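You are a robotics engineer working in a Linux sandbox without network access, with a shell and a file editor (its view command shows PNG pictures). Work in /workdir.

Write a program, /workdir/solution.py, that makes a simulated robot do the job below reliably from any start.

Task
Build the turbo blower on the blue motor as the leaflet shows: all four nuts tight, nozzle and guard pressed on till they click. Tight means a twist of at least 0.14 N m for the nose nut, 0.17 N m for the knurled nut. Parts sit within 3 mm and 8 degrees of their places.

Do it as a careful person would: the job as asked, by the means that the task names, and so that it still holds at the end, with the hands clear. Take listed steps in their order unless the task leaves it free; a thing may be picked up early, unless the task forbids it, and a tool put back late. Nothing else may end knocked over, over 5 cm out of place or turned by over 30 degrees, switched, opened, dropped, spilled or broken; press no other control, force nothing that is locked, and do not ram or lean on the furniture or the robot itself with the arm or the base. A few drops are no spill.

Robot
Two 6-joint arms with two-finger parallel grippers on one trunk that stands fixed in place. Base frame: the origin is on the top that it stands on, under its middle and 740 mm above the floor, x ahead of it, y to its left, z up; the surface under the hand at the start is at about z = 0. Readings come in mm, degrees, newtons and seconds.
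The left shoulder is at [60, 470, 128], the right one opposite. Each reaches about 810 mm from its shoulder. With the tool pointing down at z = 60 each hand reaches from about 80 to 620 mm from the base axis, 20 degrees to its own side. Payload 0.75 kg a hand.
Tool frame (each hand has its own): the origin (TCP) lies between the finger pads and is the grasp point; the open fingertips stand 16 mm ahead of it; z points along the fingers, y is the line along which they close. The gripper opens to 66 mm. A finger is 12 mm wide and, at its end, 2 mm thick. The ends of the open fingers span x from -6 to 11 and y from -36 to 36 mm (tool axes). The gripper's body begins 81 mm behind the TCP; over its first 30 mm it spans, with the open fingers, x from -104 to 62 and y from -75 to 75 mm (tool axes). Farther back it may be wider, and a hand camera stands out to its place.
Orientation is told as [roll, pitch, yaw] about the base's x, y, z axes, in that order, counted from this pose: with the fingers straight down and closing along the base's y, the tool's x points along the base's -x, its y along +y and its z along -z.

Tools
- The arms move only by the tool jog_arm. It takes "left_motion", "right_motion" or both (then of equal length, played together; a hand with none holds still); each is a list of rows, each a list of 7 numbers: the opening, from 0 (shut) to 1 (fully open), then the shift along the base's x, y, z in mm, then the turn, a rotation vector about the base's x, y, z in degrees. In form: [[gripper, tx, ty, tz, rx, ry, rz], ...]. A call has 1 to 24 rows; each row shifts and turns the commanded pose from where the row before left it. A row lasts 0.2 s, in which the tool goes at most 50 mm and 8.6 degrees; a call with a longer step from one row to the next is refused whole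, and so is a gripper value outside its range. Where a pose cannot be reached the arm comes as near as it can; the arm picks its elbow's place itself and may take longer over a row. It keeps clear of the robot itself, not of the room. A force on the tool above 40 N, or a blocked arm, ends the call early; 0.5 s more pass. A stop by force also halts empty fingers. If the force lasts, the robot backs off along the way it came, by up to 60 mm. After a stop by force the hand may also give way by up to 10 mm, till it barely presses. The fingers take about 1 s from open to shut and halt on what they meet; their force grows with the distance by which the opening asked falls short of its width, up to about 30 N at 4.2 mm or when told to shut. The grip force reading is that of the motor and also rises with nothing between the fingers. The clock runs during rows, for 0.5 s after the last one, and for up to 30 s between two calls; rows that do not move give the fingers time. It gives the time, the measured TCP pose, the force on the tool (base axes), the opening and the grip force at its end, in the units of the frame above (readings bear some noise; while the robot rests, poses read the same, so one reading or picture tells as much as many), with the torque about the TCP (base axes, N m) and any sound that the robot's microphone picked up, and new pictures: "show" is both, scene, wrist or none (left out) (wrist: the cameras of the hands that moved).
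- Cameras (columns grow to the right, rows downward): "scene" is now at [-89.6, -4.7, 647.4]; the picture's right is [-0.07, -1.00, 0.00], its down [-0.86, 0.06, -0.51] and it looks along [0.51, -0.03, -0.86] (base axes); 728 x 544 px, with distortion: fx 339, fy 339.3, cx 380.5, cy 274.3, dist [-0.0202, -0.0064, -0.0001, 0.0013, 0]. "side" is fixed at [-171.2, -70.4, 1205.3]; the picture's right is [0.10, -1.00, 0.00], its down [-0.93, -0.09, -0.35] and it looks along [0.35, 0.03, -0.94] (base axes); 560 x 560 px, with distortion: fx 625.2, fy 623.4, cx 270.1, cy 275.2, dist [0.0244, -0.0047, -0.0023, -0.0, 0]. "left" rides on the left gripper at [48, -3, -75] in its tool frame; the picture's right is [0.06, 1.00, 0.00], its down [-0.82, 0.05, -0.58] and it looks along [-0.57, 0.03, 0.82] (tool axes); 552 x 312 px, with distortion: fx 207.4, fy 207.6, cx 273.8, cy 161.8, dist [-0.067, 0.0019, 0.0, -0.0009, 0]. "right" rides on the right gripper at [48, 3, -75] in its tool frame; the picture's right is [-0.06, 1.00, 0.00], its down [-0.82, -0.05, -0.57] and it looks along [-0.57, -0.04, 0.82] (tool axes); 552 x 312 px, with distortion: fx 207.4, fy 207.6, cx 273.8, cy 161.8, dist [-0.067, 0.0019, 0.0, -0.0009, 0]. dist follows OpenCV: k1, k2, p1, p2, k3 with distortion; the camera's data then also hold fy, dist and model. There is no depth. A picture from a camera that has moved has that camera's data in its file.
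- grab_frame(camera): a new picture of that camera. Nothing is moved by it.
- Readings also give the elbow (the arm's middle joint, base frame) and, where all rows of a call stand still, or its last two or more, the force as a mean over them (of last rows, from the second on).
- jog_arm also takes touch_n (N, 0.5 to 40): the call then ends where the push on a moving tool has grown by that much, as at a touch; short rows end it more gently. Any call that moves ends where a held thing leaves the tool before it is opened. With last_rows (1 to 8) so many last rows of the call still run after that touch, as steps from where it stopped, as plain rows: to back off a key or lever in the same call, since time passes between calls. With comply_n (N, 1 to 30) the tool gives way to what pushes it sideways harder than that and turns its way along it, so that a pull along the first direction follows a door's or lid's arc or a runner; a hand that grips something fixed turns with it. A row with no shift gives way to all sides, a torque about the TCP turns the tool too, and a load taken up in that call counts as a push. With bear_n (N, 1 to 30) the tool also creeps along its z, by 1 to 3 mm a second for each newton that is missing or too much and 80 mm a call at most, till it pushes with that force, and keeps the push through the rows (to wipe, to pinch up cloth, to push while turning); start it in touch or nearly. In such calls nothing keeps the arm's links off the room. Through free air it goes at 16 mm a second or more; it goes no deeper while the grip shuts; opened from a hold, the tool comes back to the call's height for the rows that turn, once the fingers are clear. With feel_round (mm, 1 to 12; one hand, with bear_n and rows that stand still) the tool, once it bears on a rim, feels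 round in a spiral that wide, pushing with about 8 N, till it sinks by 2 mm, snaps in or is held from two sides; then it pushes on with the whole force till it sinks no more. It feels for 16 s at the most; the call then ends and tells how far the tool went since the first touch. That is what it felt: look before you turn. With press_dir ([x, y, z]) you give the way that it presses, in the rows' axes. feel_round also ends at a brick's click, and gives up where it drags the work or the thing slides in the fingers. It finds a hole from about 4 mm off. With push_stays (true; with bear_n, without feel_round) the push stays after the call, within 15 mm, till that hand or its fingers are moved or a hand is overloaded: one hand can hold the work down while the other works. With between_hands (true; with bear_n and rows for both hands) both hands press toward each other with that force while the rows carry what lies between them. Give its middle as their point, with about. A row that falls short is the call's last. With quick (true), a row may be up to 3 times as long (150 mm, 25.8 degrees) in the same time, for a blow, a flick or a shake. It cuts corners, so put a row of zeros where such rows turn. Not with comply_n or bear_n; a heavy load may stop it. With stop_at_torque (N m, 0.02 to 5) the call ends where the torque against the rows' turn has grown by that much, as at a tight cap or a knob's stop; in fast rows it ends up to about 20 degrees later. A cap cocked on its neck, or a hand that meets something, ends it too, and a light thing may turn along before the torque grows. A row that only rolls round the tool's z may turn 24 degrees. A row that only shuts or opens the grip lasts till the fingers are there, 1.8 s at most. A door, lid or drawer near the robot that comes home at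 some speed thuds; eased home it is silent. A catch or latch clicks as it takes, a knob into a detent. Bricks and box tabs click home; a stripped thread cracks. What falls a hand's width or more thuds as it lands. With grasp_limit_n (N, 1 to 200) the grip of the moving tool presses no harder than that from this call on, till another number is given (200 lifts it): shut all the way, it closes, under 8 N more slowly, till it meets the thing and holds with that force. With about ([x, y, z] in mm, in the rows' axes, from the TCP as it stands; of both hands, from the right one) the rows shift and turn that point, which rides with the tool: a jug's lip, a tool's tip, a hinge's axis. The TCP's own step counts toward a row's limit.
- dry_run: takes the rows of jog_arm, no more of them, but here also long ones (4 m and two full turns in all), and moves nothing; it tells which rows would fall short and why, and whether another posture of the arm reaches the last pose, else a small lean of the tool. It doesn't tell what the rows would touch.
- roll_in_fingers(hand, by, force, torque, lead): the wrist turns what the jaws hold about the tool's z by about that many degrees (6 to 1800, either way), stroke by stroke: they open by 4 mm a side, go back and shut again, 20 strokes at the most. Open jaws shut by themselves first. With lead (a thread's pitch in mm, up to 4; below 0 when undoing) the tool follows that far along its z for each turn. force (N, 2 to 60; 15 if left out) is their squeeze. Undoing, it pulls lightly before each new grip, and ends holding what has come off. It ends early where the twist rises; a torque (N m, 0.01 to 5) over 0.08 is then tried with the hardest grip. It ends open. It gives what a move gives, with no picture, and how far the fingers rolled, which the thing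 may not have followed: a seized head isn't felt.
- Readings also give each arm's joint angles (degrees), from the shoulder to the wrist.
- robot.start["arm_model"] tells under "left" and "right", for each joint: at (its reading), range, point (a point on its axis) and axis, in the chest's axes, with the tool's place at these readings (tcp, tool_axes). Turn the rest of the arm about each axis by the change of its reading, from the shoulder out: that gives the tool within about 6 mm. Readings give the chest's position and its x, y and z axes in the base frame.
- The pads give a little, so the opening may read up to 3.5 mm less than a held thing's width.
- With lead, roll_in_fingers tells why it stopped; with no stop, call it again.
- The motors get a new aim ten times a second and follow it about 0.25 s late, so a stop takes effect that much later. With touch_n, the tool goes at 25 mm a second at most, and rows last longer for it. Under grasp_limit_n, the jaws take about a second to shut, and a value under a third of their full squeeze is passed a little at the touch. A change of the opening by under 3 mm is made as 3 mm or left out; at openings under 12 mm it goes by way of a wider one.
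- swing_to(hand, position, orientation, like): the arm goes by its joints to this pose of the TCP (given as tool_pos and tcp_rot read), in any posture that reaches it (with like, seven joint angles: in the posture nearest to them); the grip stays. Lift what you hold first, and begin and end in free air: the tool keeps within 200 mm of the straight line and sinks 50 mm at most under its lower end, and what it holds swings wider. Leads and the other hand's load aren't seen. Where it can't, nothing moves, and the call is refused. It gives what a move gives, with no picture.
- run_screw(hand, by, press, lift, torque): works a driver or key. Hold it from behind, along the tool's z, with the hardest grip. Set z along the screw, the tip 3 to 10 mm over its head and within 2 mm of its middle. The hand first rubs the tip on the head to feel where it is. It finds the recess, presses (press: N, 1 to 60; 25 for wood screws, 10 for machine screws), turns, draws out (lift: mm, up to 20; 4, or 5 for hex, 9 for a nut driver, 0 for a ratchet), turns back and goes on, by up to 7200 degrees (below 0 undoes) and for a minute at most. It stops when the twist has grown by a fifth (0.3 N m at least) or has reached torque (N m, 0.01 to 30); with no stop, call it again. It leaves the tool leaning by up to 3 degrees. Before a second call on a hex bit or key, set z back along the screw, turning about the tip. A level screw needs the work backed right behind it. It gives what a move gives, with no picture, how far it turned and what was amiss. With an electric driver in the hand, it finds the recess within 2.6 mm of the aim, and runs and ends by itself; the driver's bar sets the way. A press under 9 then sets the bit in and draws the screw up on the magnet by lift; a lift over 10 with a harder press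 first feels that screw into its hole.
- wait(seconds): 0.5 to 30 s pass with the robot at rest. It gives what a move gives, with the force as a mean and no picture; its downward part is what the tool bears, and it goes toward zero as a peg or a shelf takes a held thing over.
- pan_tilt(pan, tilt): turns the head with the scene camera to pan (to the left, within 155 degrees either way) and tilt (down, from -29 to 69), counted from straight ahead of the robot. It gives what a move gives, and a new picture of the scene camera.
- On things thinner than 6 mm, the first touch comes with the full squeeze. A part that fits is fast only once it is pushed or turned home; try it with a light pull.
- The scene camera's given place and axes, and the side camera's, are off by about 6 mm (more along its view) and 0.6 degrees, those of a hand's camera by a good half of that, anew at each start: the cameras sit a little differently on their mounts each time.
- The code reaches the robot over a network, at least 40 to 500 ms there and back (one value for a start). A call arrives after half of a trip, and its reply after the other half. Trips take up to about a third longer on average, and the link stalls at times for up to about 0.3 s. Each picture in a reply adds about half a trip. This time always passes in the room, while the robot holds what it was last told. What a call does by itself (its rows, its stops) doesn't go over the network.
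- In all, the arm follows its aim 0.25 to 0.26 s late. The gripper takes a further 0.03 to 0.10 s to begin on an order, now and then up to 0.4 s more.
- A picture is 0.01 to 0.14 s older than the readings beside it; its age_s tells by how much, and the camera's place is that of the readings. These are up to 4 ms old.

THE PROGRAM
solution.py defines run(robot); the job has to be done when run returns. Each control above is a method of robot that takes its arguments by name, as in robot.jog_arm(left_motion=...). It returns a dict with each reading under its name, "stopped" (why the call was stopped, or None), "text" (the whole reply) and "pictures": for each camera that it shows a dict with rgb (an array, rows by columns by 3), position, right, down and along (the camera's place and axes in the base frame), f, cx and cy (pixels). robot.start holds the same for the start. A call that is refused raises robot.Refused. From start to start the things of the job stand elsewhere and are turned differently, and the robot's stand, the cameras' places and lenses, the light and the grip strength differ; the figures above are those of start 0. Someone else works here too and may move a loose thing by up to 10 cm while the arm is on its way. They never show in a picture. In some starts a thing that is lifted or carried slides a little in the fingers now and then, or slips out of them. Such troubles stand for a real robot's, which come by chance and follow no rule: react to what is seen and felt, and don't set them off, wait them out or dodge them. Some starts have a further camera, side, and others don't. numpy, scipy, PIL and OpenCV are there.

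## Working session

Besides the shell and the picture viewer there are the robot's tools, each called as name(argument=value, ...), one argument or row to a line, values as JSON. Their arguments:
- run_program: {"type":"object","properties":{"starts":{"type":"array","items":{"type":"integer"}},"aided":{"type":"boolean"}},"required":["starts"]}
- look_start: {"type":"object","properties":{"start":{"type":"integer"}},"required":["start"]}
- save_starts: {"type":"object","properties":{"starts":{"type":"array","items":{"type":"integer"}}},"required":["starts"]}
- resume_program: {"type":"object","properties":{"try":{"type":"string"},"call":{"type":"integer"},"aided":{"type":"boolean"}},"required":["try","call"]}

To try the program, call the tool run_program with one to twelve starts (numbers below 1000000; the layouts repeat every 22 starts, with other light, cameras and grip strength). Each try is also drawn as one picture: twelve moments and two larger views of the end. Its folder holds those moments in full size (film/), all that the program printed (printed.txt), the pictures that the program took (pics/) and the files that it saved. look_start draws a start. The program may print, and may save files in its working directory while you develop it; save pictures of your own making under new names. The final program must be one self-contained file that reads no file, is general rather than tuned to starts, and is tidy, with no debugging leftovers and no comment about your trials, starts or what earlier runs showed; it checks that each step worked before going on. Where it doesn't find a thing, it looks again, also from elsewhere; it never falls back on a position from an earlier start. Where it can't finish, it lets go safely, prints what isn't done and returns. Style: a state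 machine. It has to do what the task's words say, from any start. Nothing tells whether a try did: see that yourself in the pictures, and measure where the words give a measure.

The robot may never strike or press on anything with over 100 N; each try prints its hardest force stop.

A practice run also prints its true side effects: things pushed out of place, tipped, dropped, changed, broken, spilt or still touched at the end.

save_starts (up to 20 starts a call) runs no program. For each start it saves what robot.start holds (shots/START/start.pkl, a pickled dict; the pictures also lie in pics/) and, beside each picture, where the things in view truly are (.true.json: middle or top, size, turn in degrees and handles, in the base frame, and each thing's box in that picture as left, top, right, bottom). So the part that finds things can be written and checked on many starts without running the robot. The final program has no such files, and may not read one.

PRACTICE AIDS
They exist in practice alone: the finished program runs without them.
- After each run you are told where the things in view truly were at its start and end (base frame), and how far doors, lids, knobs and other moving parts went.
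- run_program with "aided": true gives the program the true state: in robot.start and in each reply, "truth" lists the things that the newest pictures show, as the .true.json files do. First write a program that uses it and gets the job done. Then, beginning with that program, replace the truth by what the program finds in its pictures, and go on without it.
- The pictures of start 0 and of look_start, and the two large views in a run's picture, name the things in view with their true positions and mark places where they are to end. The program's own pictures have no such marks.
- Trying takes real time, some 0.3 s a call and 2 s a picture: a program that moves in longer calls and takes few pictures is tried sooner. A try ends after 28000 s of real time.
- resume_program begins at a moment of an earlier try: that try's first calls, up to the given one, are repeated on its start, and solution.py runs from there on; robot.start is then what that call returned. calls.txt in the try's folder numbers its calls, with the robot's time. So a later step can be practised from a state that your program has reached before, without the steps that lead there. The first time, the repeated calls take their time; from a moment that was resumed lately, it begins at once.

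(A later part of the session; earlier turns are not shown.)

```bash
cd /workdir && sed -n 284,318p src/m_build.py && cat src/j_find.py && cat t110.py off.py
```

```text
            arm.settle(choice.tool, FINGERTIPS, 1.5, 2.0, tries=3)
        arm.grip(0, kind.squeeze)
        if not -6.5 < arm.width - choice.width < 3:
            raise Halted("the fingers have not closed on the %s" % kind.name)
        self.hold, self.width, self.gripped = inv(arm.tool) @ choice.part, choice.width, arm.width
        self.hold[1, 3] -= carry(self.hold, (kind.tips + 2) * UP)[1]
        lifted = shift(z=5) @ arm.aimed
        arm.slide(lifted, 3, rest=0)
        view = arm.slide(lifted @ shift(z=5 - BACK_OFF), 8, look=True)
        if remoteness(self.hold, squared(kind, self.hold)) > 4:
            self.hold = max(self.hold, squared(kind, self.hold), key=lambda hold: in_hand(view, kind, hold).share)
        self.check_hold(view)
        thing.level, thing.failed_grips, self.misses, self.dropped = 0.0, [], 0, False
        return State.CARRY

    def carry(self):
        """Bring the part over its seat, or over a free spot from which it can be taken in a better way."""
        choice = self.choice = self.planner(self.thing).put(self.arm, self.hold, self.width, self.misses < 2)
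        outside = shift(z=18) @ choice.part if choice.seat is None else choice.part @ self.step.lead_in
        if self.check_hold(self.go(self.arm, shift(z=7) @ outside @ inv(self.hold), look=True)) > 6:
            return State.CARRY
        choice.tool = choice.part @ inv(self.hold)
        return State.SET_DOWN if choice.seat is None else State.SLOT if self.thing.kind is VANE else State.INSERT

    def set_down(self):
        arm, choice = self.arm, self.choice
        foot = self.hold[:3, 3]
        arm.slide(shift(z=4) @ choice.tool, 8)
        arm.settle(shift(z=4) @ choice.tool, foot, 2.0, 1.0)
        arm.slide(shift(z=-2) @ choice.tool, 2)
        arm.grip(opening_for(self.width))
        self.thing.pose = shift(*(carry(arm.tool, foot) - choice.part[:3, 3]) * (1, 1, 0)) @ choice.part
        self.thing.moves += 1
        self.hold = None
        arm.slide(arm.aimed @ shift(z=-BACK_OFF), 8)
# ---------------------------------------------------------------- finding the loose parts by their paint and outline

LIKENESS = {  # for a part of each paint, how much a pixel of each paint speaks for it
    Paint.SILVER: (-0.7, -0.12, 1, 0.6, -0.5, -0.3, -0.2, -0.5),
    Paint.BLACK: (-0.8, -0.12, 0.1, 1, -0.5, -0.5, -0.5, -0.5),
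    Paint.RED: (-1, -0.12, -0.2, -0.2, 1, 0.3, -0.5, -0.5),
    Paint.ORANGE: (-1, -0.12, -0.2, 0.1, 0.3, 1, 0.3, -0.5),
    Paint.BRASS: (-1, -0.12, 0.5, 0.3, -0.5, 0.1, 1, 0.5),
    Paint.YELLOW: (-0.3, -0.12, -0.3, 0, -0.5, 0.2, 0.7, 1)}
GREYS = (Paint.SILVER, Paint.BLACK)
BORDER = 5


def silhouette(view, kind, frame):
    """How much of each pixel a part covers, in a piece of the picture with a border; and that piece's first pixel."""
    mirrors_the_bench = kind is SLEEVE and frame[2, 2] > 0.9
    outlines = [view.pixels(carry(frame, hull)) for hull in ([drum(7.6, 14, 14.6)] if mirrors_the_bench else kind.hulls)]
    corner = np.floor(np.concatenate(outlines).min(0)).astype(int) - BORDER
    size = np.ceil(np.concatenate(outlines).max(0)).astype(int) - corner + BORDER + 1
    fine = np.zeros(3 * size[::-1], np.float32)
    for outline in outlines:
        cv2.fillConvexPoly(fine, cv2.convexHull(np.rint(3 * (outline - corner) + 1).astype(np.int32)), 1)
    return cv2.resize(fine, tuple(size), interpolation=cv2.INTER_AREA), corner


def window(paint, corner, shape):
    """A piece of a picture's paints; what lies outside the picture is hidden."""
    return cv2.warpAffine(paint, np.array([[1.0, 0, -corner[0]], [0, 1, -corner[1]]]), tuple(map(int, shape[::-1])),
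                          flags=cv2.INTER_NEAREST, borderValue=int(Paint.HIDDEN))


def best_cover(view, paint, kind, frame, reach):
    """Shift a part by up to so many pixels till it best covers its own paint: the score and the pose."""
    mask, corner = silhouette(view, kind, frame)
    evidence = np.float32(LIKENESS[kind.paint])[window(paint, corner - reach, np.add(mask.shape, 2 * reach))]
    sums = cv2.matchTemplate(evidence, mask, cv2.TM_CCORR)
    offset = np.argwhere(sums >= sums.max() - 0.01)
    offset = offset[len(offset) // 2][::-1] - reach
    middle = carry(frame, kind.middle)
    return sums.max(), shift(*view.on_level(view.pixels(middle) + offset, middle[2])[0] - middle) @ frame


def covers(view, paint, kind, rest, pixel, reach, level):
    """A part that rests in one way near a pixel, at all its turns: scores and poses, the best first."""
    spot = view.on_level(pixel, level + carry(kind.resting(rest), kind.middle)[2])[0]
    yaws = range(0, 360, 360 if kind.round and rest is not LYING else 15)
    odds = 1 if rest is UPRIGHT or kind is NOSE_NUT else 0.95 if rest is not LYING or view.scale(spot) > 1.3 else 0.7
    guesses = [best_cover(view, paint, kind, shift(z=level) @ kind.resting(rz(yaw) @ rest, *spot[:2]), reach) for yaw in yaws]
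    guesses = [best_cover(view, paint, kind, frame, 4) for _, frame in sorted(guesses, key=lambda guess: -guess[0])[:6]]
    return sorted([(odds * score, frame) for score, frame in guesses], key=lambda guess: -guess[0])


def best_part(view, paint, kinds, blob, level):
    """The part that best explains a blob of pixels."""
    centre, half = blob.mean(0), np.ptp(blob, axis=0).max() / 2
    best, most = None, 0
    for kind, rest in [(kind, rest) for kind in kinds for rest in kind.rests[:2]]:
        size = kind.radius * view.scale(view.on_level(centre, level + kind.height / 2)[0])
        if 0.06 * size ** 2 < len(blob) < 25 * size ** 2 and size < 260:
            reach = int(np.clip(half - size, 0, 90) + 0.8 * size + 2)
            score, frame = covers(view, paint, kind, rest, centre, reach, level)[0]
            if score > most:
                best, most = Thing(kind, frame, level), score
    return best


class Looks:
    """What a picture has of a thing: the share of it in sight, how well its paint fills that, the share of bare bench
    in it and around it, and the contrast there."""

    def __init__(self, view, paint, thing):
        mask, corner = silhouette(view, thing.kind, thing.pose)
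        piece = window(paint, corner, mask.shape)
        near, far = (cv2.dilate(mask, np.ones((2 * by + 1,) * 2)) > 0.5 * mask.max() for by in (1, BORDER - 1))
        seen = mask * (piece != Paint.HIDDEN)
        self.shown = seen.sum() / mask.sum()
        self.fill = (np.take(LIKENESS[thing.kind.paint], piece) * seen).sum() / (seen.sum() + 1e-6)
        self.bare = mask[piece == Paint.BENCH].sum() / mask.sum()
        self.apart = np.mean(piece[far & ~near] == Paint.BENCH)
        light = window(view.colour[..., 1], corner, mask.shape)[near & (piece != Paint.HIDDEN)]
        self.contrast = np.ptp(np.log(np.percentile(light, (4, 96)) + 0.03)) if light.size else 0.0
        if thing.kind.paint in GREYS:
            self.credible = self.shown > 0.55 and self.apart > 0.55 and self.fill > 0.35 and self.contrast > 0.4
            self.credible &= np.mean(piece[mask > 0.5] >= Paint.RED) < 0.15
        else:
            self.credible = self.shown > 0.25 and self.apart > 0.2 and self.fill > 0.55


def sight_parts(view, paint, level=0.0):
    """The parts that rest on a level, from a picture's paints in which all that is not loose is hidden."""
    paint, blobs, things = paint.copy(), [], []
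    for own in LIKENESS:
        count, labels, stats, centres = cv2.connectedComponentsWithStats((paint == own).astype(np.uint8))
        scales = view.scale(view.on_level(centres, level + 10))
        blobs += [(area, own, np.argwhere(labels == i)[:, ::-1]) for i, area in enumerate(stats[:, 4] / scales ** 2)
                  if i and stats[i, 4] > 5 and 35 < area < 40000 and scales[i] > 0.3]
    for _, own, blob in sorted(blobs, key=lambda entry: (entry[1] in GREYS and entry[0] < 900, -entry[0])):
        kinds = [kind for kind in KINDS if LIKENESS[kind.paint][own] >= 0.5 or {own, kind.paint} == set(GREYS)]
        least = max(5, 0.15 * len(blob))
        while len(blob := blob[paint[blob[:, 1], blob[:, 0]] == own]) > least:
            thing = best_part(view, paint, kinds, blob, level)
            looks = thing and Looks(view, paint, thing)
            if not thing or not looks.credible:
                break
            thing.clarity = view.scale(thing.middle) * looks.shown ** 2
            things.append(thing)
            paint[view.cover(thing.hulls, 2, onto=0 * view.covered) > 0] = Paint.HIDDEN
    return things


def find_white(view, paint, length, depth, open_behind):
    """A white strip that lies roughly along y with the bench around it, or with none behind it: a score and its pose."""
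    step, rim = 2.5, 16
    places = np.stack(np.meshgrid(np.arange(150, 720, step), np.arange(-400, 700, step), 6.0, indexing="ij"), -1)[:, :, 0]
    laid = cv2.remap(paint, view.pixels(places).astype(np.float32), None, cv2.INTER_NEAREST, borderValue=int(Paint.HIDDEN))
    rows, columns = int(0.3 * length / step), int((length / 2 + 2 * rim) / step)
    evidence = np.pad(np.float32((-1, 0, 1, 0, 0, 0, 0, 0))[laid], [(rows, rows), (columns, columns)])
    local = step * np.moveaxis(np.mgrid[-rows:rows + 1, -columns:columns + 1], 0, -1)
    finds = []
    for yaw in np.arange(-24.0, 25):
        x, y = np.moveaxis(local @ rz(yaw)[:2, :2], -1, 0)
        inside = (np.abs(x) < depth / 2) & (np.abs(y) < length / 2)
        near = (x > -depth / 2 - rim) & (x < depth / 2 + rim * (not open_behind)) & (np.abs(y) < length / 2 + rim)
        sums = cv2.matchTemplate(evidence, np.float32(2 * inside - 1) * near, cv2.TM_CCORR) / near.sum()
        finds.append((sums.max(), pose(rz(yaw), places[np.unravel_index(sums.argmax(), sums.shape)] * (1, 1, 0))))
    return max(finds, key=lambda find: find[0])


def doubt_of(thing):
    """How many mm off a thing's place may be."""
    return 7 + min(3 / (thing.clarity + 1e-6), 12) + 0.1 * thing.kind.radius


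def bench_paints(room, view):
    """A picture's paints with all hidden that cannot be a loose part on the bench."""
    paint = paints(view.colour)
    rows, columns = paint.shape
    x, y, _ = view.on_level(np.mgrid[2:columns:4, 2:rows:4].T.reshape(-1, 2), 15).T
    beyond = ((x < -72) | (x > 680) | (np.abs(y) > 640)).reshape(len(range(2, rows, 4)), -1)
    hidden = cv2.resize(beyond.astype(np.uint8), (columns, rows), interpolation=cv2.INTER_NEAREST) | view.covered
    hidden = view.cover(room.screens(), 2, onto=hidden)
    behind = view.cover(room.fixtures(), 2, onto=hidden)
    paint[(hidden > 0) | ((behind > 0) & (paint < Paint.RED))] = Paint.HIDDEN
    return paint


def plate_paints(room, view):
    """The same for the motor's plate, whose grey counts as the ground."""
    paint = paints(view.colour)
    paint[paint < Paint.RED] = Paint.BENCH
    over = view.cover([carry(room.motor, drum(PLATE_RADIUS - 2, 0, 12))], 0, onto=0 * view.covered)
    paint[(over == 0) | (view.cover([hull for thing in room.built for hull in thing.hulls], 4) > 0)] = Paint.HIDDEN
    return paint


def level_paints(room, view, level):
    return plate_paints(room, view) if level else bench_paints(room, view)


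def furnish(room, view):
    """Find the leaflet and the rack in a picture from the head."""
    paint = paints(view.colour)
    paint[view.cover(ROBOT_HULLS + [carry(room.motor, hull) for hull in MOTOR_HULLS + SPIKE_HULLS], 1) > 0] = Paint.HIDDEN
    leaflet_score, strip = find_white(view, paint, 420, 30, True)
    room.leaflet = strip @ shift(-12)
    paint[view.cover([carry(room.leaflet, LEAFLET_HULL)], 2) > 0] = Paint.HIDDEN
    rack_score, room.rack = find_white(view, paint, 250, 50, False)
    return min(leaflet_score, rack_score) > 0.55


def renew(view, paint, old, new):
    """Take over a new sighting of a known part, but keep the way it lies unless the picture speaks against that."""
    score, frame = best_cover(view, paint, old.kind, old.pose, int((doubt_of(old) + doubt_of(new)) * view.scale(old.middle)))
    same = new.kind is old.kind and score > 0.97 * best_cover(view, paint, new.kind, new.pose, 1)[0]
    old.kind, old.pose, old.clarity = new.kind, frame if same else new.pose, new.clarity


def vanished(view, paint, thing):
    scale = view.scale(thing.middle)
    if not (0.35 < scale < 4 and view.shows(view.pixels(thing.middle))):
        return False
    ghost = Thing(thing.kind, best_cover(view, paint, thing.kind, thing.pose, int(doubt_of(thing) * scale))[1])
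    return Looks(view, paint, ghost).bare > (0.35 if thing.kind is CASING else 0.8)


def take_stock(room, view, level=0.0):
    """Bring the list of the loose parts on a level up to date from a picture; return its paints."""
    paint = level_paints(room, view, level)
    unmatched, fresh = [thing for thing in room.loose if thing.level == level], []
    for new in sorted(sight_parts(view, paint, level), key=lambda thing: -thing.kind.radius):
        alike = [old for old in unmatched if old.kind.paint is new.kind.paint and abs(old.kind.radius - new.kind.radius) < 3]
        old = min(alike, key=lambda old: norm(old.middle - new.middle), default=None)
        if old and norm(old.middle - new.middle) < max(doubt_of(old) + doubt_of(new), 1.4 * new.kind.radius):
            unmatched.remove(old)
            if new.clarity > 0.8 * old.clarity or norm(old.middle - new.middle) > doubt_of(new):
                renew(view, paint, old, new)
        elif new.clarity > 0.05:
            fresh.append(new)
    room.loose = [thing for thing in room.loose if thing not in unmatched or not vanished(view, paint, thing)]
    for new in fresh:
        larger = [hull for old in room.loose if old.kind.radius > new.kind.radius + 3 and
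                  (LIKENESS[old.kind.paint][new.kind.paint] >= 0.5 or {old.kind.paint, new.kind.paint} <= set(GREYS))
                  for hull in old.hulls]
        twin = any((old.kind.paint is new.kind.paint and norm(old.middle - new.middle) < 14)
                   or (old.clarity > new.clarity and clash(old, new)) for old in room.loose)
        if not twin and view.shows(view.pixels(new.middle), view.cover(larger, int(8 * view.scale(new.middle)), 0 * view.covered)):
            room.loose.append(new)
    return paint


def lookout(arms, room, points, worths, reaches, without=None, side=np.zeros(3)):
    """The arm and the tool's pose from which a hand's camera sees the most of these points, by their worth,
    and sees them from the given side or its opposite."""
    points = points[np.random.default_rng(0).choice(len(points), 100, p=worths / worths.sum())]
    solids, choices = room.solids(without), [Choice()]
    for arm in arms:
        tools = looking_at(arm, room.solids(), np.tile(points, (20, 1)), reaches, 1.5, 28)[:160]
        if len(tools):
            cameras, lens = tools @ arm.mount, arm.first_view
            local = placed(np.linalg.inv(cameras), points)
            seen = lens.shows(lens.lens(local)) & (local[..., 2] > 40) & (norm(local) < 1.3 * reaches[1])
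            seen = seen * np.clip(sight_gaps(solids, points, cameras[:, None, :3, 3]) / 6, 0, 1)
            aslant = np.minimum(np.abs(unit(cameras[:, :3, 3] - points.mean(0)) @ side), 0.62)
            costs = (arm.strain(tools) / 20 + (tilt_of(tools) / 200) ** 2 + remoteness(tools, arm.tool) / 4000
                     - seen.mean(1) - aslant)
            choices.append(Choice(costs.min(), arm, tools[costs.argmin()]))
    if min(choices).arm is None:
        raise Blocked("no hand can look there")
    return min(choices)
from off import *
import sys
b=load('56_110',int(sys.argv[1]),'NEXT')
P=np.array([219,115,13.]); ims=[]
for n in names('55_110',86):
    v=view_of(b,'55_110',n); px=v.pixels(P)
    if not v.shows(px) or v.scale(P)<.75: continue
    th=Thing(BEARING,BEARING.resting(LYING,219,115)); th.clarity=1
    paint=bench_paints(b.room,v)
    kind,fit=examine(v,paint,th,(BEARING,KNURLED_NUT),v.cover(b.room.screens()))
    S=[t for t in sight_parts(v,paint) if norm(t.middle-P)<45]
    print(n,'scale %.1f'%v.scale(P),kind.name,'%.2f %.2f'%(fit.share,fit.seen),fit.pose[:3,2],[(t.kind.name.split()[-1],t.middle.round().tolist(),round(float(t.clarity),1)) for t in S])
    im=fitsize(overlay(v,[(kind.shape,fit.pose)],5,int(25*v.scale(P))),250,250); cv2.putText(im,n[:5]+' %.2f'%fit.share,(0,14),0,.5,(255,255,255)); ims.append(im)
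save('a',grid(ims[:20],5))
"""offline views of a FINAL run, with the calibration of a logged run of the same start"""
from ck import *
import json
from PIL import Image
def picture(run,name):
    f=rundir(run)+'/pics/'+name; p=json.load(open(f[:-4]+'.json')); p['rgb']=np.array(Image.open(f).convert('RGB')); p['file']=f; return p
def view_of(b,run,name):
    p=picture(run,name); side=name[4:-4]
    if side=='scene':
        v=View(p); v.pose=shift(*b.head_error)@v.pose; v.covered=v.cover([h for a in b.arms for h in a.hulls]); return v
    arm=[a for a in b.arms if a.side==side][0]; arm.width=66
    return arm.view({'pictures':{side:p}})
def names(run,lo,hi=9999):
    return [n for n in sorted(os.listdir(rundir(run)+'/pics')) if n.endswith('png') and lo<=int(n[:3])<=hi and 'side' not in n]
```

```bash
cd /workdir && cat src/c_shapes.py src/d_parts.py && grep -n "class Thing" -A48 src/f_room.py
```

```text
# ---------------------------------------------------------------- shapes

class Turned:
    """A solid of revolution about z. profile: its closed section as (radius, height), counter-clockwise.
    rims: (radius, height, cue) of its sharp circles. flanks: (index in the profile, cue) of its outline's sides."""

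    def __init__(self, profile, rims, flanks=(), step=1.6):
        self.profile = np.array(profile, float)
        self.flanks, self.step = flanks, step
        self.rims = Edges.join([Edges.circle(r, z, cue, step) for r, z, cue, *_ in rims])
        self.rim_outline_only = np.concatenate(
            [np.full(len(Edges.circle(r, z, cue, step).points), bool(only)) for r, z, cue, *only in rims])

    def hides(self, points, eye):
        """Which points (in the shape's frame) the solid hides from the eye."""
        way = eye - points
        (r0, z0), (r1, z1) = self.profile.T, np.roll(self.profile, -1, 0).T
        dr, dz = r1 - r0, np.where(np.abs(z1 - z0) < 1e-3, 1e-3, z1 - z0)
        base = r0 + (points[:, 2:] - z0) * dr / dz
        gain = way[:, 2:] * dr / dz
        a = (way[:, :2] ** 2).sum(1)[:, None] - gain ** 2
        b = (points[:, :2] * way[:, :2]).sum(1)[:, None] - base * gain
        c = (points[:, :2] ** 2).sum(1)[:, None] - base ** 2
        square = b * b - a * c
        root = np.sqrt(np.maximum(square, 0))
        hidden = np.zeros(len(points), bool)
        for sign in (-1, 1):
            t = (sign * root - b) / np.where(np.abs(a) < 1e-9, 1e-9, a)
            share = (points[:, 2:] + t * way[:, 2:] - z0) / dz
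            hidden |= ((square > 0) & (t * norm(way)[:, None] > 0.7) & (t < 1) & (share >= 0) & (share <= 1)).any(1)
        return hidden

    def edges(self, eye):
        rims = self.rims
        behind = rims.points + 0.4 * rims.out + 60 * unit(rims.points - eye)
        heights = rims.points[:, 2]
        down_the_bore = (norm(rims.points[:, :2]) < 6.8) & ((eye[2] - heights) * (heights - self.profile[:, 1].mean()) < 0)
        parts = [rims[~(self.rim_outline_only & self.hides(behind, eye) | down_the_bore)]]
        for index, cue in self.flanks:
            (r0, z0), (r1, z1) = self.profile[index], self.profile[index + 1]
            cosine = (r0 + (eye[2] - z0) * (r1 - r0) / (z1 - z0)) / max(norm(eye[:2]), 1e-6)
            if abs(cosine) < 0.9:
                for out in spokes(bearing_of(eye) + np.degrees(np.arccos(cosine)) * np.array([-1, 1])):
                    parts.append(Edges.line(r0 * out + z0 * UP, r1 * out + z1 * UP, out, cue, self.step))
        edges = Edges.join(parts)
        return edges[~self.hides(edges.points + 0.15 * edges.out * (edges.cue != DARK)[:, None], eye)]


class Banded:
    """A turned shape with a dark band round it, which shows where the eye sees it nearly head-on."""

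    def __init__(self, shape, radius, bottom, top):
        self.shape = shape
        rings = [(Edges.circle(radius, height, DARK), way) for height, way in ((bottom, -UP), (top, UP))]
        self.band = Edges.join([Edges(ring.points, ring.along, way, DARK) for ring, way in rings])

    def edges(self, eye):
        facing = (unit(eye - self.band.points) * unit(self.band.points * (1, 1, 0))).sum(1)
        return Edges.join([self.shape.edges(eye), self.band[facing > 0.62]])


class Prism:
    """A convex outline (counter-clockwise) drawn up along z from 0, or from a height under which it is out of sight.
    A face that is seen almost edge-on counts as hidden."""

    def __init__(self, outline, bottom, top, cue):
        self.low = np.c_[outline, np.full(len(outline), bottom)]
        self.high = np.c_[outline, np.full(len(outline), top)]
        self.normals = unit(np.cross(np.roll(self.low, -1, 0) - self.low, UP))
        self.cue = cue

    def edges(self, eye):
        facing = (unit(eye - self.low) * self.normals).sum(1) > 0.07
        parts = []
        for i, normal in enumerate(self.normals):
            for corners, cap in ((self.high, UP), (self.low, -UP))[:1 if self.low[0, 2] else 2]:
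                a, b = corners[i], corners[(i + 1) % len(corners)]
                seen = int(facing[i]) + int(unit(eye - corners[0]) @ cap > 0.07)
                if seen:
                    step = np.clip(norm(b - a) / 6, 0.5, 2)
                    parts.append(Edges.line(a, b, normal + cap, self.cue if seen == 1 else ANY, step))
            if facing[i] != facing[i - 1]:
                parts.append(Edges.line(self.low[i], self.high[i], normal + self.normals[i - 1], self.cue, 2.5))
        return Edges.join(parts)


class Drawing:
    """Edges that look the same from everywhere."""

    def __init__(self, edges):
        self.fixed = edges

    def edges(self, eye):
        return self.fixed


class Seated:
    """A shape on the grey motor: its own greyness does not tell, its bore is filled, and it shows only above a height."""

    def __init__(self, shape, lowest):
        self.shape, self.lowest = shape, lowest

    def edges(self, eye):
        edges = self.shape.edges(eye)
        edges = edges[(edges.points[:, 2] >= self.lowest) & (norm(edges.points[:, :2]) > 6.5)]
        return Edges(edges.points, edges.along, edges.out, np.where(edges.cue == GREY, ANY, edges.cue))


class Group:
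    """Several shapes at their poses; the turned ones hide the others."""

    def __init__(self, members):
        self.members = members

    def edges(self, eye):
        parts = []
        for shape, frame in self.members:
            edges = shape.edges(carry(inv(frame), eye)).moved(frame)
            for other, other_frame in self.members:
                if other is not shape and isinstance(other, Turned) and len(edges.points):
                    back = inv(other_frame)
                    edges = edges[~other.hides(carry(back, edges.points), carry(back, eye))]
            parts.append(edges)
        return Edges.join(parts)


def outline_edges(outline, cue, step=2.5):
    corners = np.c_[outline, np.zeros(len(outline))]
    return Edges.join([Edges.line(a, b, np.cross(b - a, UP), cue, step) for a, b in zip(corners, np.roll(corners, -1, 0))])


def wedge(half_length, thin, wide, blunt, shoulder):
    return np.array([(-half_length, -thin), (shoulder, -wide), (half_length, -blunt),
                     (half_length, blunt), (shoulder, wide), (-half_length, thin)])
# ---------------------------------------------------------------- the motor and its parts

PLATE_HEIGHT, PLATE_RADIUS, RECESS_RADIUS = 82.5, 92.8, 31.8
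SHAFT_STEP, SHAFT_TOP, STUD_TOP, SLOT_DEPTH, RECESS_DEPTH = 3.2, 72.5, 53.0, 6.5, 22.0  # over and under the plate's top
CASING_SEAT, LUG_TOP, INLET_TOP = 1.5, 38.0, 70.0
STUD_ANGLES = (35, 140, -75)
STUDS = [shift(*80 * spokes(angle)) for angle in STUD_ANGLES]
SLOTS = [pose(rz(13 + i * 360 / 7)) @ pose(rz(60), (52, 0, 0)) for i in range(7)]
SLOT_EDGES = Edges.join([outline_edges(wedge(15.3, 1.85, 4.9, 3, 12), DARK).moved(slot) for slot in SLOTS])
PLATE = Drawing(Edges.join([SLOT_EDGES, Edges.circle(PLATE_RADIUS, 0, GREY, 4), Edges.circle(RECESS_RADIUS, 0, ANY, 3)]))

UPRIGHT, LYING, INVERTED = np.eye(3), ry(90), rx(180)
LOOSE, GENTLE, FIRM = 4, 14, 200  # limits of the grip's force


def drum(radius, bottom, top, top_radius=None):
    ring = spokes(np.linspace(0, 360, 12 if radius < 15 else 24, endpoint=False))
    return np.concatenate([radius * ring + bottom * UP, (top_radius or radius) * ring + top * UP])


def block(x, y, z):
    return np.array([(a, b, c) for a in x for b in y for c in z], float)


class Kind:
    """A sort of part, with its origin in the middle of its underside.
    hulls: convex pieces of it; the fingers close on the first, where it is `width` wide, at the height `tips`.
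    rests: the ways it can lie on the bench. Either end of a reversible part may be its top."""

    def __init__(self, name, paint, shape, hulls, width, tips, rests=(UPRIGHT,), reversible=False, round_=True, squeeze=FIRM):
        self.name, self.paint, self.shape, self.hulls = name, paint, shape, hulls
        self.width, self.tips, self.rests, self.reversible, self.round = width, tips, rests, reversible, round_
        self.squeeze = squeeze
        self.points = np.concatenate(hulls)
        self.height, self.radius = self.points[:, 2].max(), norm(self.points[:, :2]).max()
        self.middle, self.flip = 0.5 * self.height * UP, pose(INVERTED, self.height * UP)

    def resting(self, rotation, x=0.0, y=0.0):
        """The pose in which it lies on the bench, so turned, with its middle over x, y."""
        middle = rotation @ self.middle
        return pose(rotation, (x - middle[0], y - middle[1], -(self.points @ rotation[2]).min()))


def tube(radius, bore, height, cue):
    return Turned([(bore, 0), (radius, 0), (radius, height), (bore, height)],
                  [(radius, height, ANY), (radius, 0, cue), (bore, height, DARK), (bore, 0, DARK)], [(1, cue)])


def casing_shape():
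    body = Turned([(24.6, 21), (69.9, 0), (69.9, 20.6), (58, 42), (28, 42), (28, INLET_TOP), (24.6, INLET_TOP)],
                  [(28, INLET_TOP, ANY), (24.6, INLET_TOP, DARK), (69.9, 20.6, GREY, True)], step=2.5)
    lug = Turned([(4.5, 0), (10, 0), (10, LUG_TOP), (4.5, LUG_TOP)], [(10, LUG_TOP, ANY), (4.5, LUG_TOP, DARK)])
    return Group([(body, np.eye(4))] + [(lug, stud) for stud in STUDS])


def nose_shape():
    dome = [(9.7 * np.cos(a), 11.5 + 14.9 * np.sin(a)) for a in np.radians([25, 50, 70, 90])]
    return Turned([(3.5, 0), (9.95, 0), (9.95, 12.5)] + dome + [(0, 12), (3.5, 12)], [(9.95, 0, ORANGE, True), (3.5, 0, DARK)],
                  [(i, ORANGE) for i in range(1, 6)], 1.2)


VANE_SHAPE, SEATED_VANE_SHAPE = (Prism(wedge(15, 1.55, 4.3, 3, 12.2), bottom, 23.6, ORANGE) for bottom in (0, SLOT_DEPTH + 2))

BEARING = Kind("foil bearing", Paint.BRASS, Banded(tube(12.7, 6.3, 22, BRASS), 12.7, 10.1, 11.9), [drum(13, 0, 22)], 26, 14,
               (UPRIGHT, LYING), reversible=True, squeeze=GENTLE)
COLLAR = Kind("thrust collar", Paint.BLACK,
              Turned([(6.4, 0), (18, 0), (18, 5.2), (10.9, 5.2), (10.9, 15.6), (6.4, 15.6)],
                     [(18, 0, DARK), (18, 5.2, ANY), (10.9, 15.6, ANY), (10.9, 5.2, ANY), (6.4, 15.6, DARK)], [(1, DARK)]),
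              [drum(11, 5, 15.6), drum(18, 0, 5.2)], 22, 8.5)
VANE = Kind("diffuser vane", Paint.ORANGE, VANE_SHAPE, [np.concatenate([VANE_SHAPE.low, VANE_SHAPE.high])], 8, 12,
            (UPRIGHT, ry(-6) @ rx(90), LYING), reversible=True, round_=False)
IMPELLER = Kind("impeller", Paint.SILVER,
                Turned([(3.7, 0), (36.2, 0), (36.2, 4.4), (7, 20), (7, 44.6), (3.7, 44.6)],
                       [(36.2, 4.4, GREY), (3.7, 44.6, DARK), (7, 44.6, ANY)]),
                [drum(7, 30, 44.6), drum(36.2, 0, 5), drum(36, 5, 32, 22)], 14, 36.5)
SLEEVE = Kind("spacer sleeve", Paint.SILVER, tube(8, 3.65, 14.6, ANY), [drum(8, 0, 14.6)], 16, 6.5,
              (UPRIGHT, LYING), reversible=True)
NOSE_NUT = Kind("nose nut", Paint.RED, nose_shape(), [np.concatenate([drum(10, 0, 15), drum(7.5, 21, 26.3, 2)])], 20, 6.5,
                (UPRIGHT, LYING))
CASING = Kind("scroll casing", Paint.SILVER, casing_shape(),
              [drum(28, 42, INLET_TOP), drum(70, 0, 21), drum(66, 21, 44, 54), block((-88, 5), (-66, -41), (22, 48))]
              + [carry(stud, drum(10, 0, LUG_TOP)) for stud in STUDS], 56, 49, round_=False)
KNURLED_NUT = Kind("knurled nut", Paint.BRASS,
                   Turned([(4.05, 0), (8, 0), (8, 4.8), (11.75, 4.8), (11.75, 17.7), (4.05, 17.7)],
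                          [(11.75, 17.7, ANY), (11.75, 4.8, ANY), (8, 0, ANY), (4.05, 17.7, DARK), (4.05, 0, DARK)], [(3, BRASS)]),
                   [drum(11.8, 4.8, 17.7), drum(8, 0, 4.8)], 23.5, 9.5, (UPRIGHT, LYING, INVERTED))
NOZZLE = Kind("nozzle", Paint.BLACK,
              Turned([(21.6, 0), (24, 0), (24, 9.5), (28.1, 9.5), (29.7, 35), (26.7, 35)],
                     [(29.7, 35, DARK, True), (26.7, 35, DARK), (28.1, 9.5, DARK, True), (21.6, 0.3, ANY)]),
              [drum(28, 9, 35, 29.7), drum(24, 0, 9)], 58, 22, (UPRIGHT, LYING, INVERTED))
GUARD = Kind("guard", Paint.YELLOW,
             Turned([(0, 0), (33.4, 0), (33.4, 9), (7.5, 9), (7.5, 23.6), (0, 23.6)],
                    [(33.4, 0, BRASS), (33.4, 9, BRASS, True), (7.5, 23.6, ANY)], [(1, BRASS)]),
             [drum(7.5, 9, 23.6), drum(33.4, 0, 9)], 15, 13)
KINDS = [BEARING, COLLAR, VANE, IMPELLER, SLEEVE, NOSE_NUT, CASING, KNURLED_NUT, NOZZLE, GUARD]


class Thing:
    """A part somewhere in the base frame, resting on a level. clarity: how well it was seen, in pixels a millimetre."""

    def __init__(self, kind, frame, level=0.0):
        self.kind, self.pose, self.level = kind, frame, level
        self.clarity, self.moves, self.failed_grips = 0.0, 0, []

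    @property
    def middle(self):
        return carry(self.pose, self.kind.middle)

    @property
    def hulls(self):
        return [carry(self.pose, hull) for hull in self.kind.hulls]

    @property
    def flat(self):
        return self.kind is VANE and abs(self.pose[2, 1]) > 0.7
```

View /workdir/v/a.png

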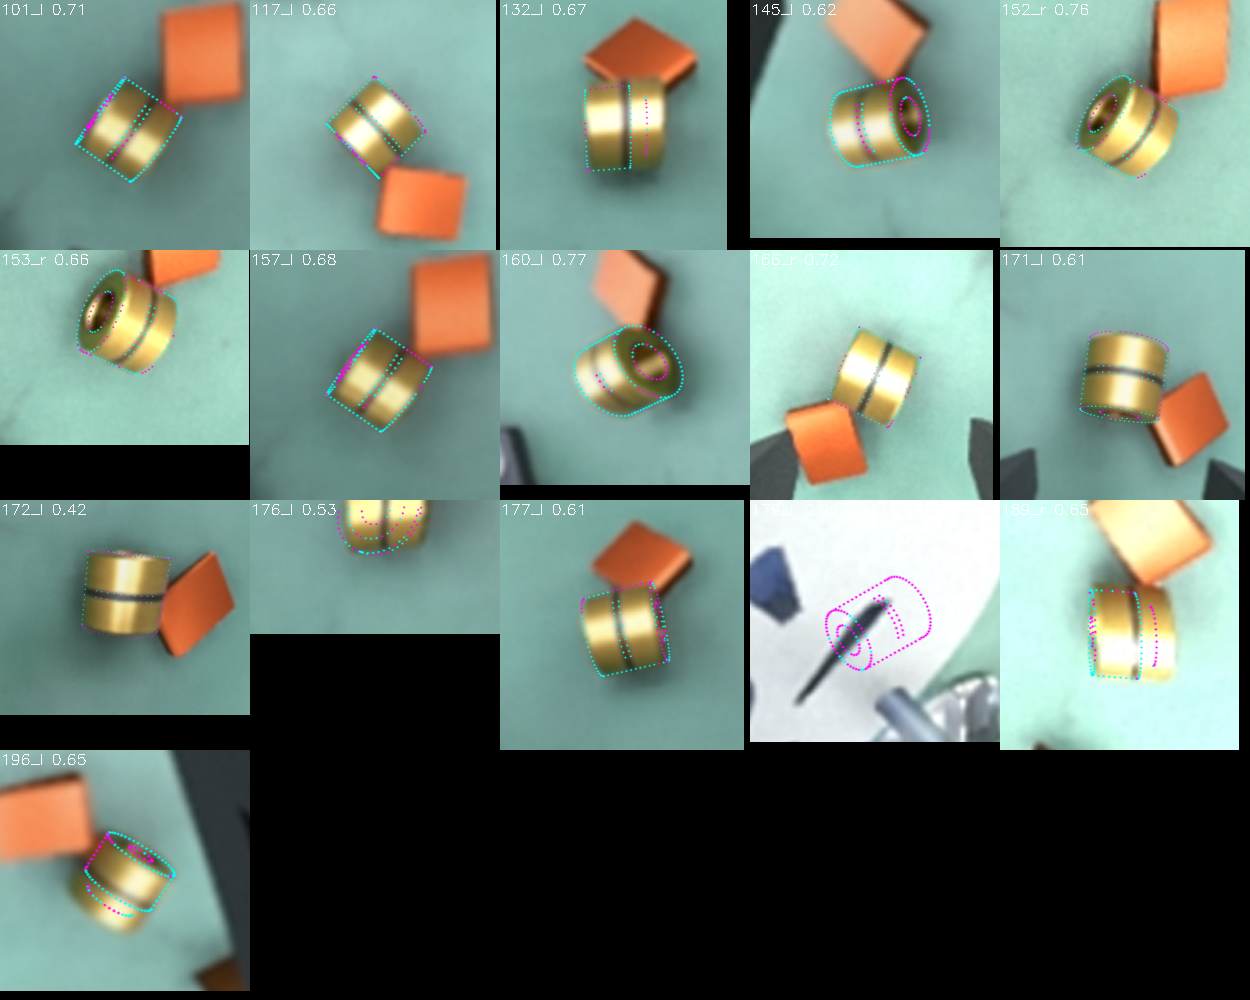

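```bash
cd /workdir && cat src/b_vision.py | sed -n 1,217p
```

```text
# ---------------------------------------------------------------- pictures and edge fitting

BRIGHT, DARK, ORANGE, BRASS, GREY, ANY = range(6)  # what is higher inside an edge than outside
CUE_STEP = np.array([0.10, 0.10, 0.025, 0.018, 0.012, 0.0])  # the least step of each cue that counts


def cues(colour):
    r, g, b = colour[..., 0], colour[..., 1], colour[..., 2]
    total = r + g + b + 0.12
    light = np.log(np.maximum(total, 0.05))
    return np.stack([light, -light, (r - g) / total, (0.5 * (r + g) - b) / total, (r - g) / total, 0 * r], -1)


def sample(image, pixels):
    flat = np.clip(pixels.reshape(-1, 2), -9, 9999).astype(np.float32)
    count = len(flat)
    flat = np.concatenate([flat, np.zeros((-count % 256 or 256, 2), np.float32)]).reshape(-1, 256, 2)
    values = cv2.remap(image, flat, None, cv2.INTER_CUBIC, borderMode=cv2.BORDER_REPLICATE)
    return values.reshape(-1, *image.shape[2:])[:count].reshape(*pixels.shape[:-1], *image.shape[2:])


class Paint(enum.IntEnum):
    BENCH, HIDDEN, SILVER, BLACK, RED, ORANGE, BRASS, YELLOW = range(8)


def paints(colour):
    """Each pixel's paint, told by how its hue and brightness differ from those of the green bench."""
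    colour = cv2.GaussianBlur(colour, (0, 0), 0.6)
    r, g, b = np.moveaxis(colour, -1, 0)
    green = (g > 1.12 * r) & (g > 1.02 * b) & (g > 0.2)
    bench = np.median(colour[green], 0) if green.sum() > 400 else np.array([0.47, 0.61, 0.53])
    r, light, b = np.moveaxis(np.log((colour + 0.03) / (bench + 0.03)), -1, 0)
    strength, hue = np.hypot(r - light, b - light), np.degrees(np.arctan2(b - light, r - light))
    bright = light > 0.25
    even = cv2.morphologyEx(light, cv2.MORPH_GRADIENT, np.ones((9, 9))) < 0.2
    rules = {Paint.RED: (strength > 0.45) & (hue > -8) & (hue < 14),
             Paint.ORANGE: (strength > 0.42) & (hue < 0) & (hue > np.where(light < -0.6, -54, -36)) & ~bright,
             Paint.YELLOW: (strength > 0.65) & (hue < -55) & (hue > -110) & (light > -0.5),
             Paint.BRASS: (strength > np.where(bright, 0.2, 0.26)) & (hue < np.where(bright, -8, -24)) & (hue > -110),
             Paint.BENCH: (strength < np.select([(hue < -24) | (hue > 100), even], [0.27, 0.22], 0.15)) & (light > -0.85),
             Paint.SILVER: light > -0.2}
    return np.select(list(rules.values()), list(rules), Paint.BLACK).astype(np.uint8)


class View:
    """A picture with its lens, the camera's pose in the base frame and a mask of covered pixels."""

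    def __init__(self, picture):
        self.colour = picture["rgb"].astype(np.float32) / 255
        self.focal = np.array([picture["f"], picture.get("fy", picture["f"])], float)
        self.centre = np.array([picture["cx"], picture["cy"]], float)
        self.dist = np.array(picture.get("dist", np.zeros(5)), float)
        u, _, vt = np.linalg.svd(np.array([picture["right"], picture["down"], picture["along"]], float).T)
        self.pose = pose(u @ vt, picture["position"])
        self.covered = np.zeros(self.colour.shape[:2], np.uint8)

    def lens(self, points):
        depth = np.maximum(points[..., 2], 1e-3)
        x, y = np.clip(points[..., 0] / depth, -6, 6), np.clip(points[..., 1] / depth, -6, 6)
        k1, k2, p1, p2, k3 = self.dist
        r = np.minimum(x * x + y * y, 4.3)
        gain = 1 + r * (k1 + r * (k2 + r * k3))
        bent = np.stack([x * gain + 2 * p1 * x * y + p2 * (r + 2 * x * x),
                         y * gain + 2 * p2 * x * y + p1 * (r + 2 * y * y)], -1)
        return self.centre + self.focal * bent

    def pixels(self, points):
        return self.lens(carry(inv(self.pose), points))

    def scale(self, points):
        """Pixels a millimetre at these points."""
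        return self.focal[0] / np.maximum((points - self.pose[:3, 3]) @ self.pose[:3, 2], 1)

    def rays(self, pixels):
        matrix = np.array([[self.focal[0], 0, self.centre[0]], [0, self.focal[1], self.centre[1]], [0, 0, 1]])
        flat = cv2.undistortPoints(np.asarray(pixels, float).reshape(-1, 1, 2), matrix, self.dist)[:, 0]
        return unit(np.c_[flat, np.ones(len(flat))]) @ self.pose[:3, :3].T

    def on_level(self, pixels, height):
        rays = self.rays(pixels)
        return self.pose[:3, 3] + rays * ((height - self.pose[2, 3]) / np.minimum(rays[:, 2], -1e-3))[:, None]

    def shows(self, pixels, covered=None):
        covered = self.covered if covered is None else covered
        rows, columns = covered.shape
        u, v = np.rint(pixels[..., 0]).astype(int), np.rint(pixels[..., 1]).astype(int)
        inside = (u >= 2) & (u < columns - 2) & (v >= 2) & (v < rows - 2)
        return inside & (covered[np.clip(v, 0, rows - 1), np.clip(u, 0, columns - 1)] == 0)

    def cover(self, hulls, margin=2, onto=None):
        """The mask with the outlines of these convex point sets (base frame) added."""
        mask = (self.covered if onto is None else onto).copy()
        for points in hulls:
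            local = carry(inv(self.pose), points)
            local = local[local[:, 2] > 5]
            if len(local) > 2:
                outline = cv2.convexHull(np.rint(self.lens(local)).astype(np.int32))
                cv2.fillConvexPoly(mask, outline, 1)
                if margin:
                    cv2.polylines(mask, [outline], True, 1, 2 * margin + 1)
        return mask


class Edges:
    """Points on a thing's visible edges, with the way along each edge, the way out of it and its cue."""

    def __init__(self, points, along, out, cue):
        self.points = np.reshape(points, (-1, 3))
        self.along = np.broadcast_to(along, self.points.shape)
        self.out = np.broadcast_to(out, self.points.shape)
        self.cue = np.broadcast_to(cue, len(self.points)).astype(int)

    def __getitem__(self, keep):
        return Edges(self.points[keep], self.along[keep], self.out[keep], self.cue[keep])

    def moved(self, frame):
        return Edges(carry(frame, self.points), self.along @ frame[:3, :3].T, self.out @ frame[:3, :3].T, self.cue)

    @staticmethod
    def join(parts):
        return Edges(*(np.concatenate([getattr(p, name) for p in parts]) for name in ("points", "along", "out", "cue")))

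    @staticmethod
    def circle(radius, height, cue, step=2.0):
        out = spokes(np.linspace(0, 360, int(np.clip(2 * np.pi * radius / step, 14, 110)), endpoint=False))
        return Edges(radius * out + height * UP, np.cross(UP, out), out, cue)

    @staticmethod
    def line(a, b, out, cue, step=2.0):
        a, b = np.asarray(a, float), np.asarray(b, float)
        count = max(1, int(round(norm(b - a) / step)) - 1)
        return Edges(a + np.outer(np.arange(1, count + 1) / (count + 1), b - a), unit(b - a), out, cue)

    def in_picture(self, view, to_camera):
        """Pixels of the points and the unit normals there, pointing out."""
        at = view.lens(carry(to_camera, self.points))
        along = unit(view.lens(carry(to_camera, self.points + 0.1 * self.along)) - at)
        normal = np.stack([along[:, 1], -along[:, 0]], -1)
        outward = view.lens(carry(to_camera, self.points + 0.1 * self.out)) - at
        return at, normal * np.where((outward * normal).sum(1) < 0, -1, 1)[:, None]


def find_steps(view, at, normal, cue, reach):
    """Along each normal, the offset of the best colour step that has the right cue, and whether there is one."""
    offsets = np.arange(-reach - 1.5, reach + 1.51, 0.5)
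    colours = sample(view.colour, at[:, None] + normal[:, None] * offsets[:, None])
    rows = np.arange(len(at))
    level = cues(colours)[rows, :, cue]
    size = norm(colours[:, 4:] - colours[:, :-4])
    offsets = offsets[2:-2]
    fits = (level[:, :-4] - level[:, 4:] >= CUE_STEP[cue][:, None])[:, 1:-1]
    peak = fits & (size[:, 1:-1] >= size[:, :-2]) & (size[:, 1:-1] >= size[:, 2:]) & (size[:, 1:-1] > 0.04)
    worth = peak * np.sqrt(size[:, 1:-1]) * np.exp(-0.5 * (offsets[1:-1] / reach) ** 2)
    best = worth.argmax(1) + 1
    before, top, after = size[rows, best - 1], size[rows, best], size[rows, best + 1]
    between = np.clip(0.5 * (before - after) / np.minimum(before - 2 * top + after, -1e-6), -1, 1)
    return offsets[best] + 0.5 * between, peak.any(1)


class Fit:
    """A shape's pose in the base frame as one picture has it, and how well its edges were met."""

    def __init__(self, frame, share=0.0, count=0, seen=0.0, information=None):
        self.pose, self.share, self.count, self.seen, self.information = frame, share, count, seen, information


def spread_about(axes, frame, deviations):
    """Deviations along and about some axes (a pose), as a spread for a shape that has this pose."""
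    relative = inv(frame) @ axes
    rotation, lever = relative[:3, :3], np.radians(np.cross(relative[:3, 3], relative[:3, :3].T).T)
    return np.block([[rotation, lever], [0 * rotation, rotation]]) * deviations


def fit_shape(view, shape, guess, spread, reaches=(4, 3, 2, 1.5), covered=None, start=None):
    """Move a shape from a guess onto its edges. spread: how far it may be off along and about its own axes."""
    spread = np.asarray(spread, float)
    spread = np.diag(spread) if spread.ndim == 1 else spread
    prior = inv(view.pose) @ guess
    x = np.zeros(spread.shape[1])
    if start is not None:
        x = np.linalg.lstsq(spread, untwist(inv(guess) @ start), rcond=None)[0]
    for reach in reaches:
        to_camera = prior @ twist(spread @ x)
        edges = shape.edges(inv(to_camera)[:3, 3])
        at, normal = edges.in_picture(view, to_camera)
        visible = view.shows(at, covered)
        if visible.sum() < 6:
            return Fit(guess)
        edges, at, normal = edges[visible], at[visible], normal[visible]
        offset, found = find_steps(view, at, normal, edges.cue, reach)
        slope = np.array([((view.lens(carry(prior @ twist(spread @ (x + 1e-3 * e)), edges.points)) - at)
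                           * normal).sum(1) for e in np.eye(len(x))]).T / 1e-3
        step = np.zeros(len(x))
        for width in np.linspace(reach, 0.3 * reach, 4):
            weight = found / (1 + ((offset - slope @ step) / width) ** 2) ** 2 / 0.6 ** 2
            information = slope.T @ (slope * weight[:, None])
            step = np.linalg.solve(information + np.eye(len(x)), slope.T @ (weight * offset) - x)
        x += step
    met = found & (np.abs(offset - slope @ step) < 0.8)
    return Fit(guess @ twist(spread @ x), met.mean(), met.sum(), visible.mean(), information)


def edge_scores(view, edges, frames, covered=None):
    """For each of many poses of the same edges, how much of them the picture shows (-1 to 1)."""
    local = inv(view.pose) @ frames
    points = np.stack([edges.points, edges.points + 0.1 * edges.along, edges.points + 0.1 * edges.out])
    at, ahead, outside = view.lens(np.einsum("fij,knj->kfni", local[:, :3, :3], points) + local[:, None, :3, 3])
    along = unit(ahead - at)
    normal = np.stack([along[..., 1], -along[..., 0]], -1)
    normal *= np.where(((outside - at) * normal).sum(-1) < 0, -1.4, 1.4)[..., None]
    pick = np.broadcast_to(edges.cue[None, :, None], (*at.shape[:2], 1))
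    step = np.take_along_axis(cues(sample(view.colour, at - normal)) - cues(sample(view.colour, at + normal)), pick, 2)
    value = np.clip(step[..., 0] / (4 * CUE_STEP[edges.cue] + 1e-6), -1, 1)
    visible = view.shows(at, covered) & (edges.cue != ANY)
    return (value * visible).sum(1) / np.maximum(visible.sum(1), 0.4 * len(edges.points))
```

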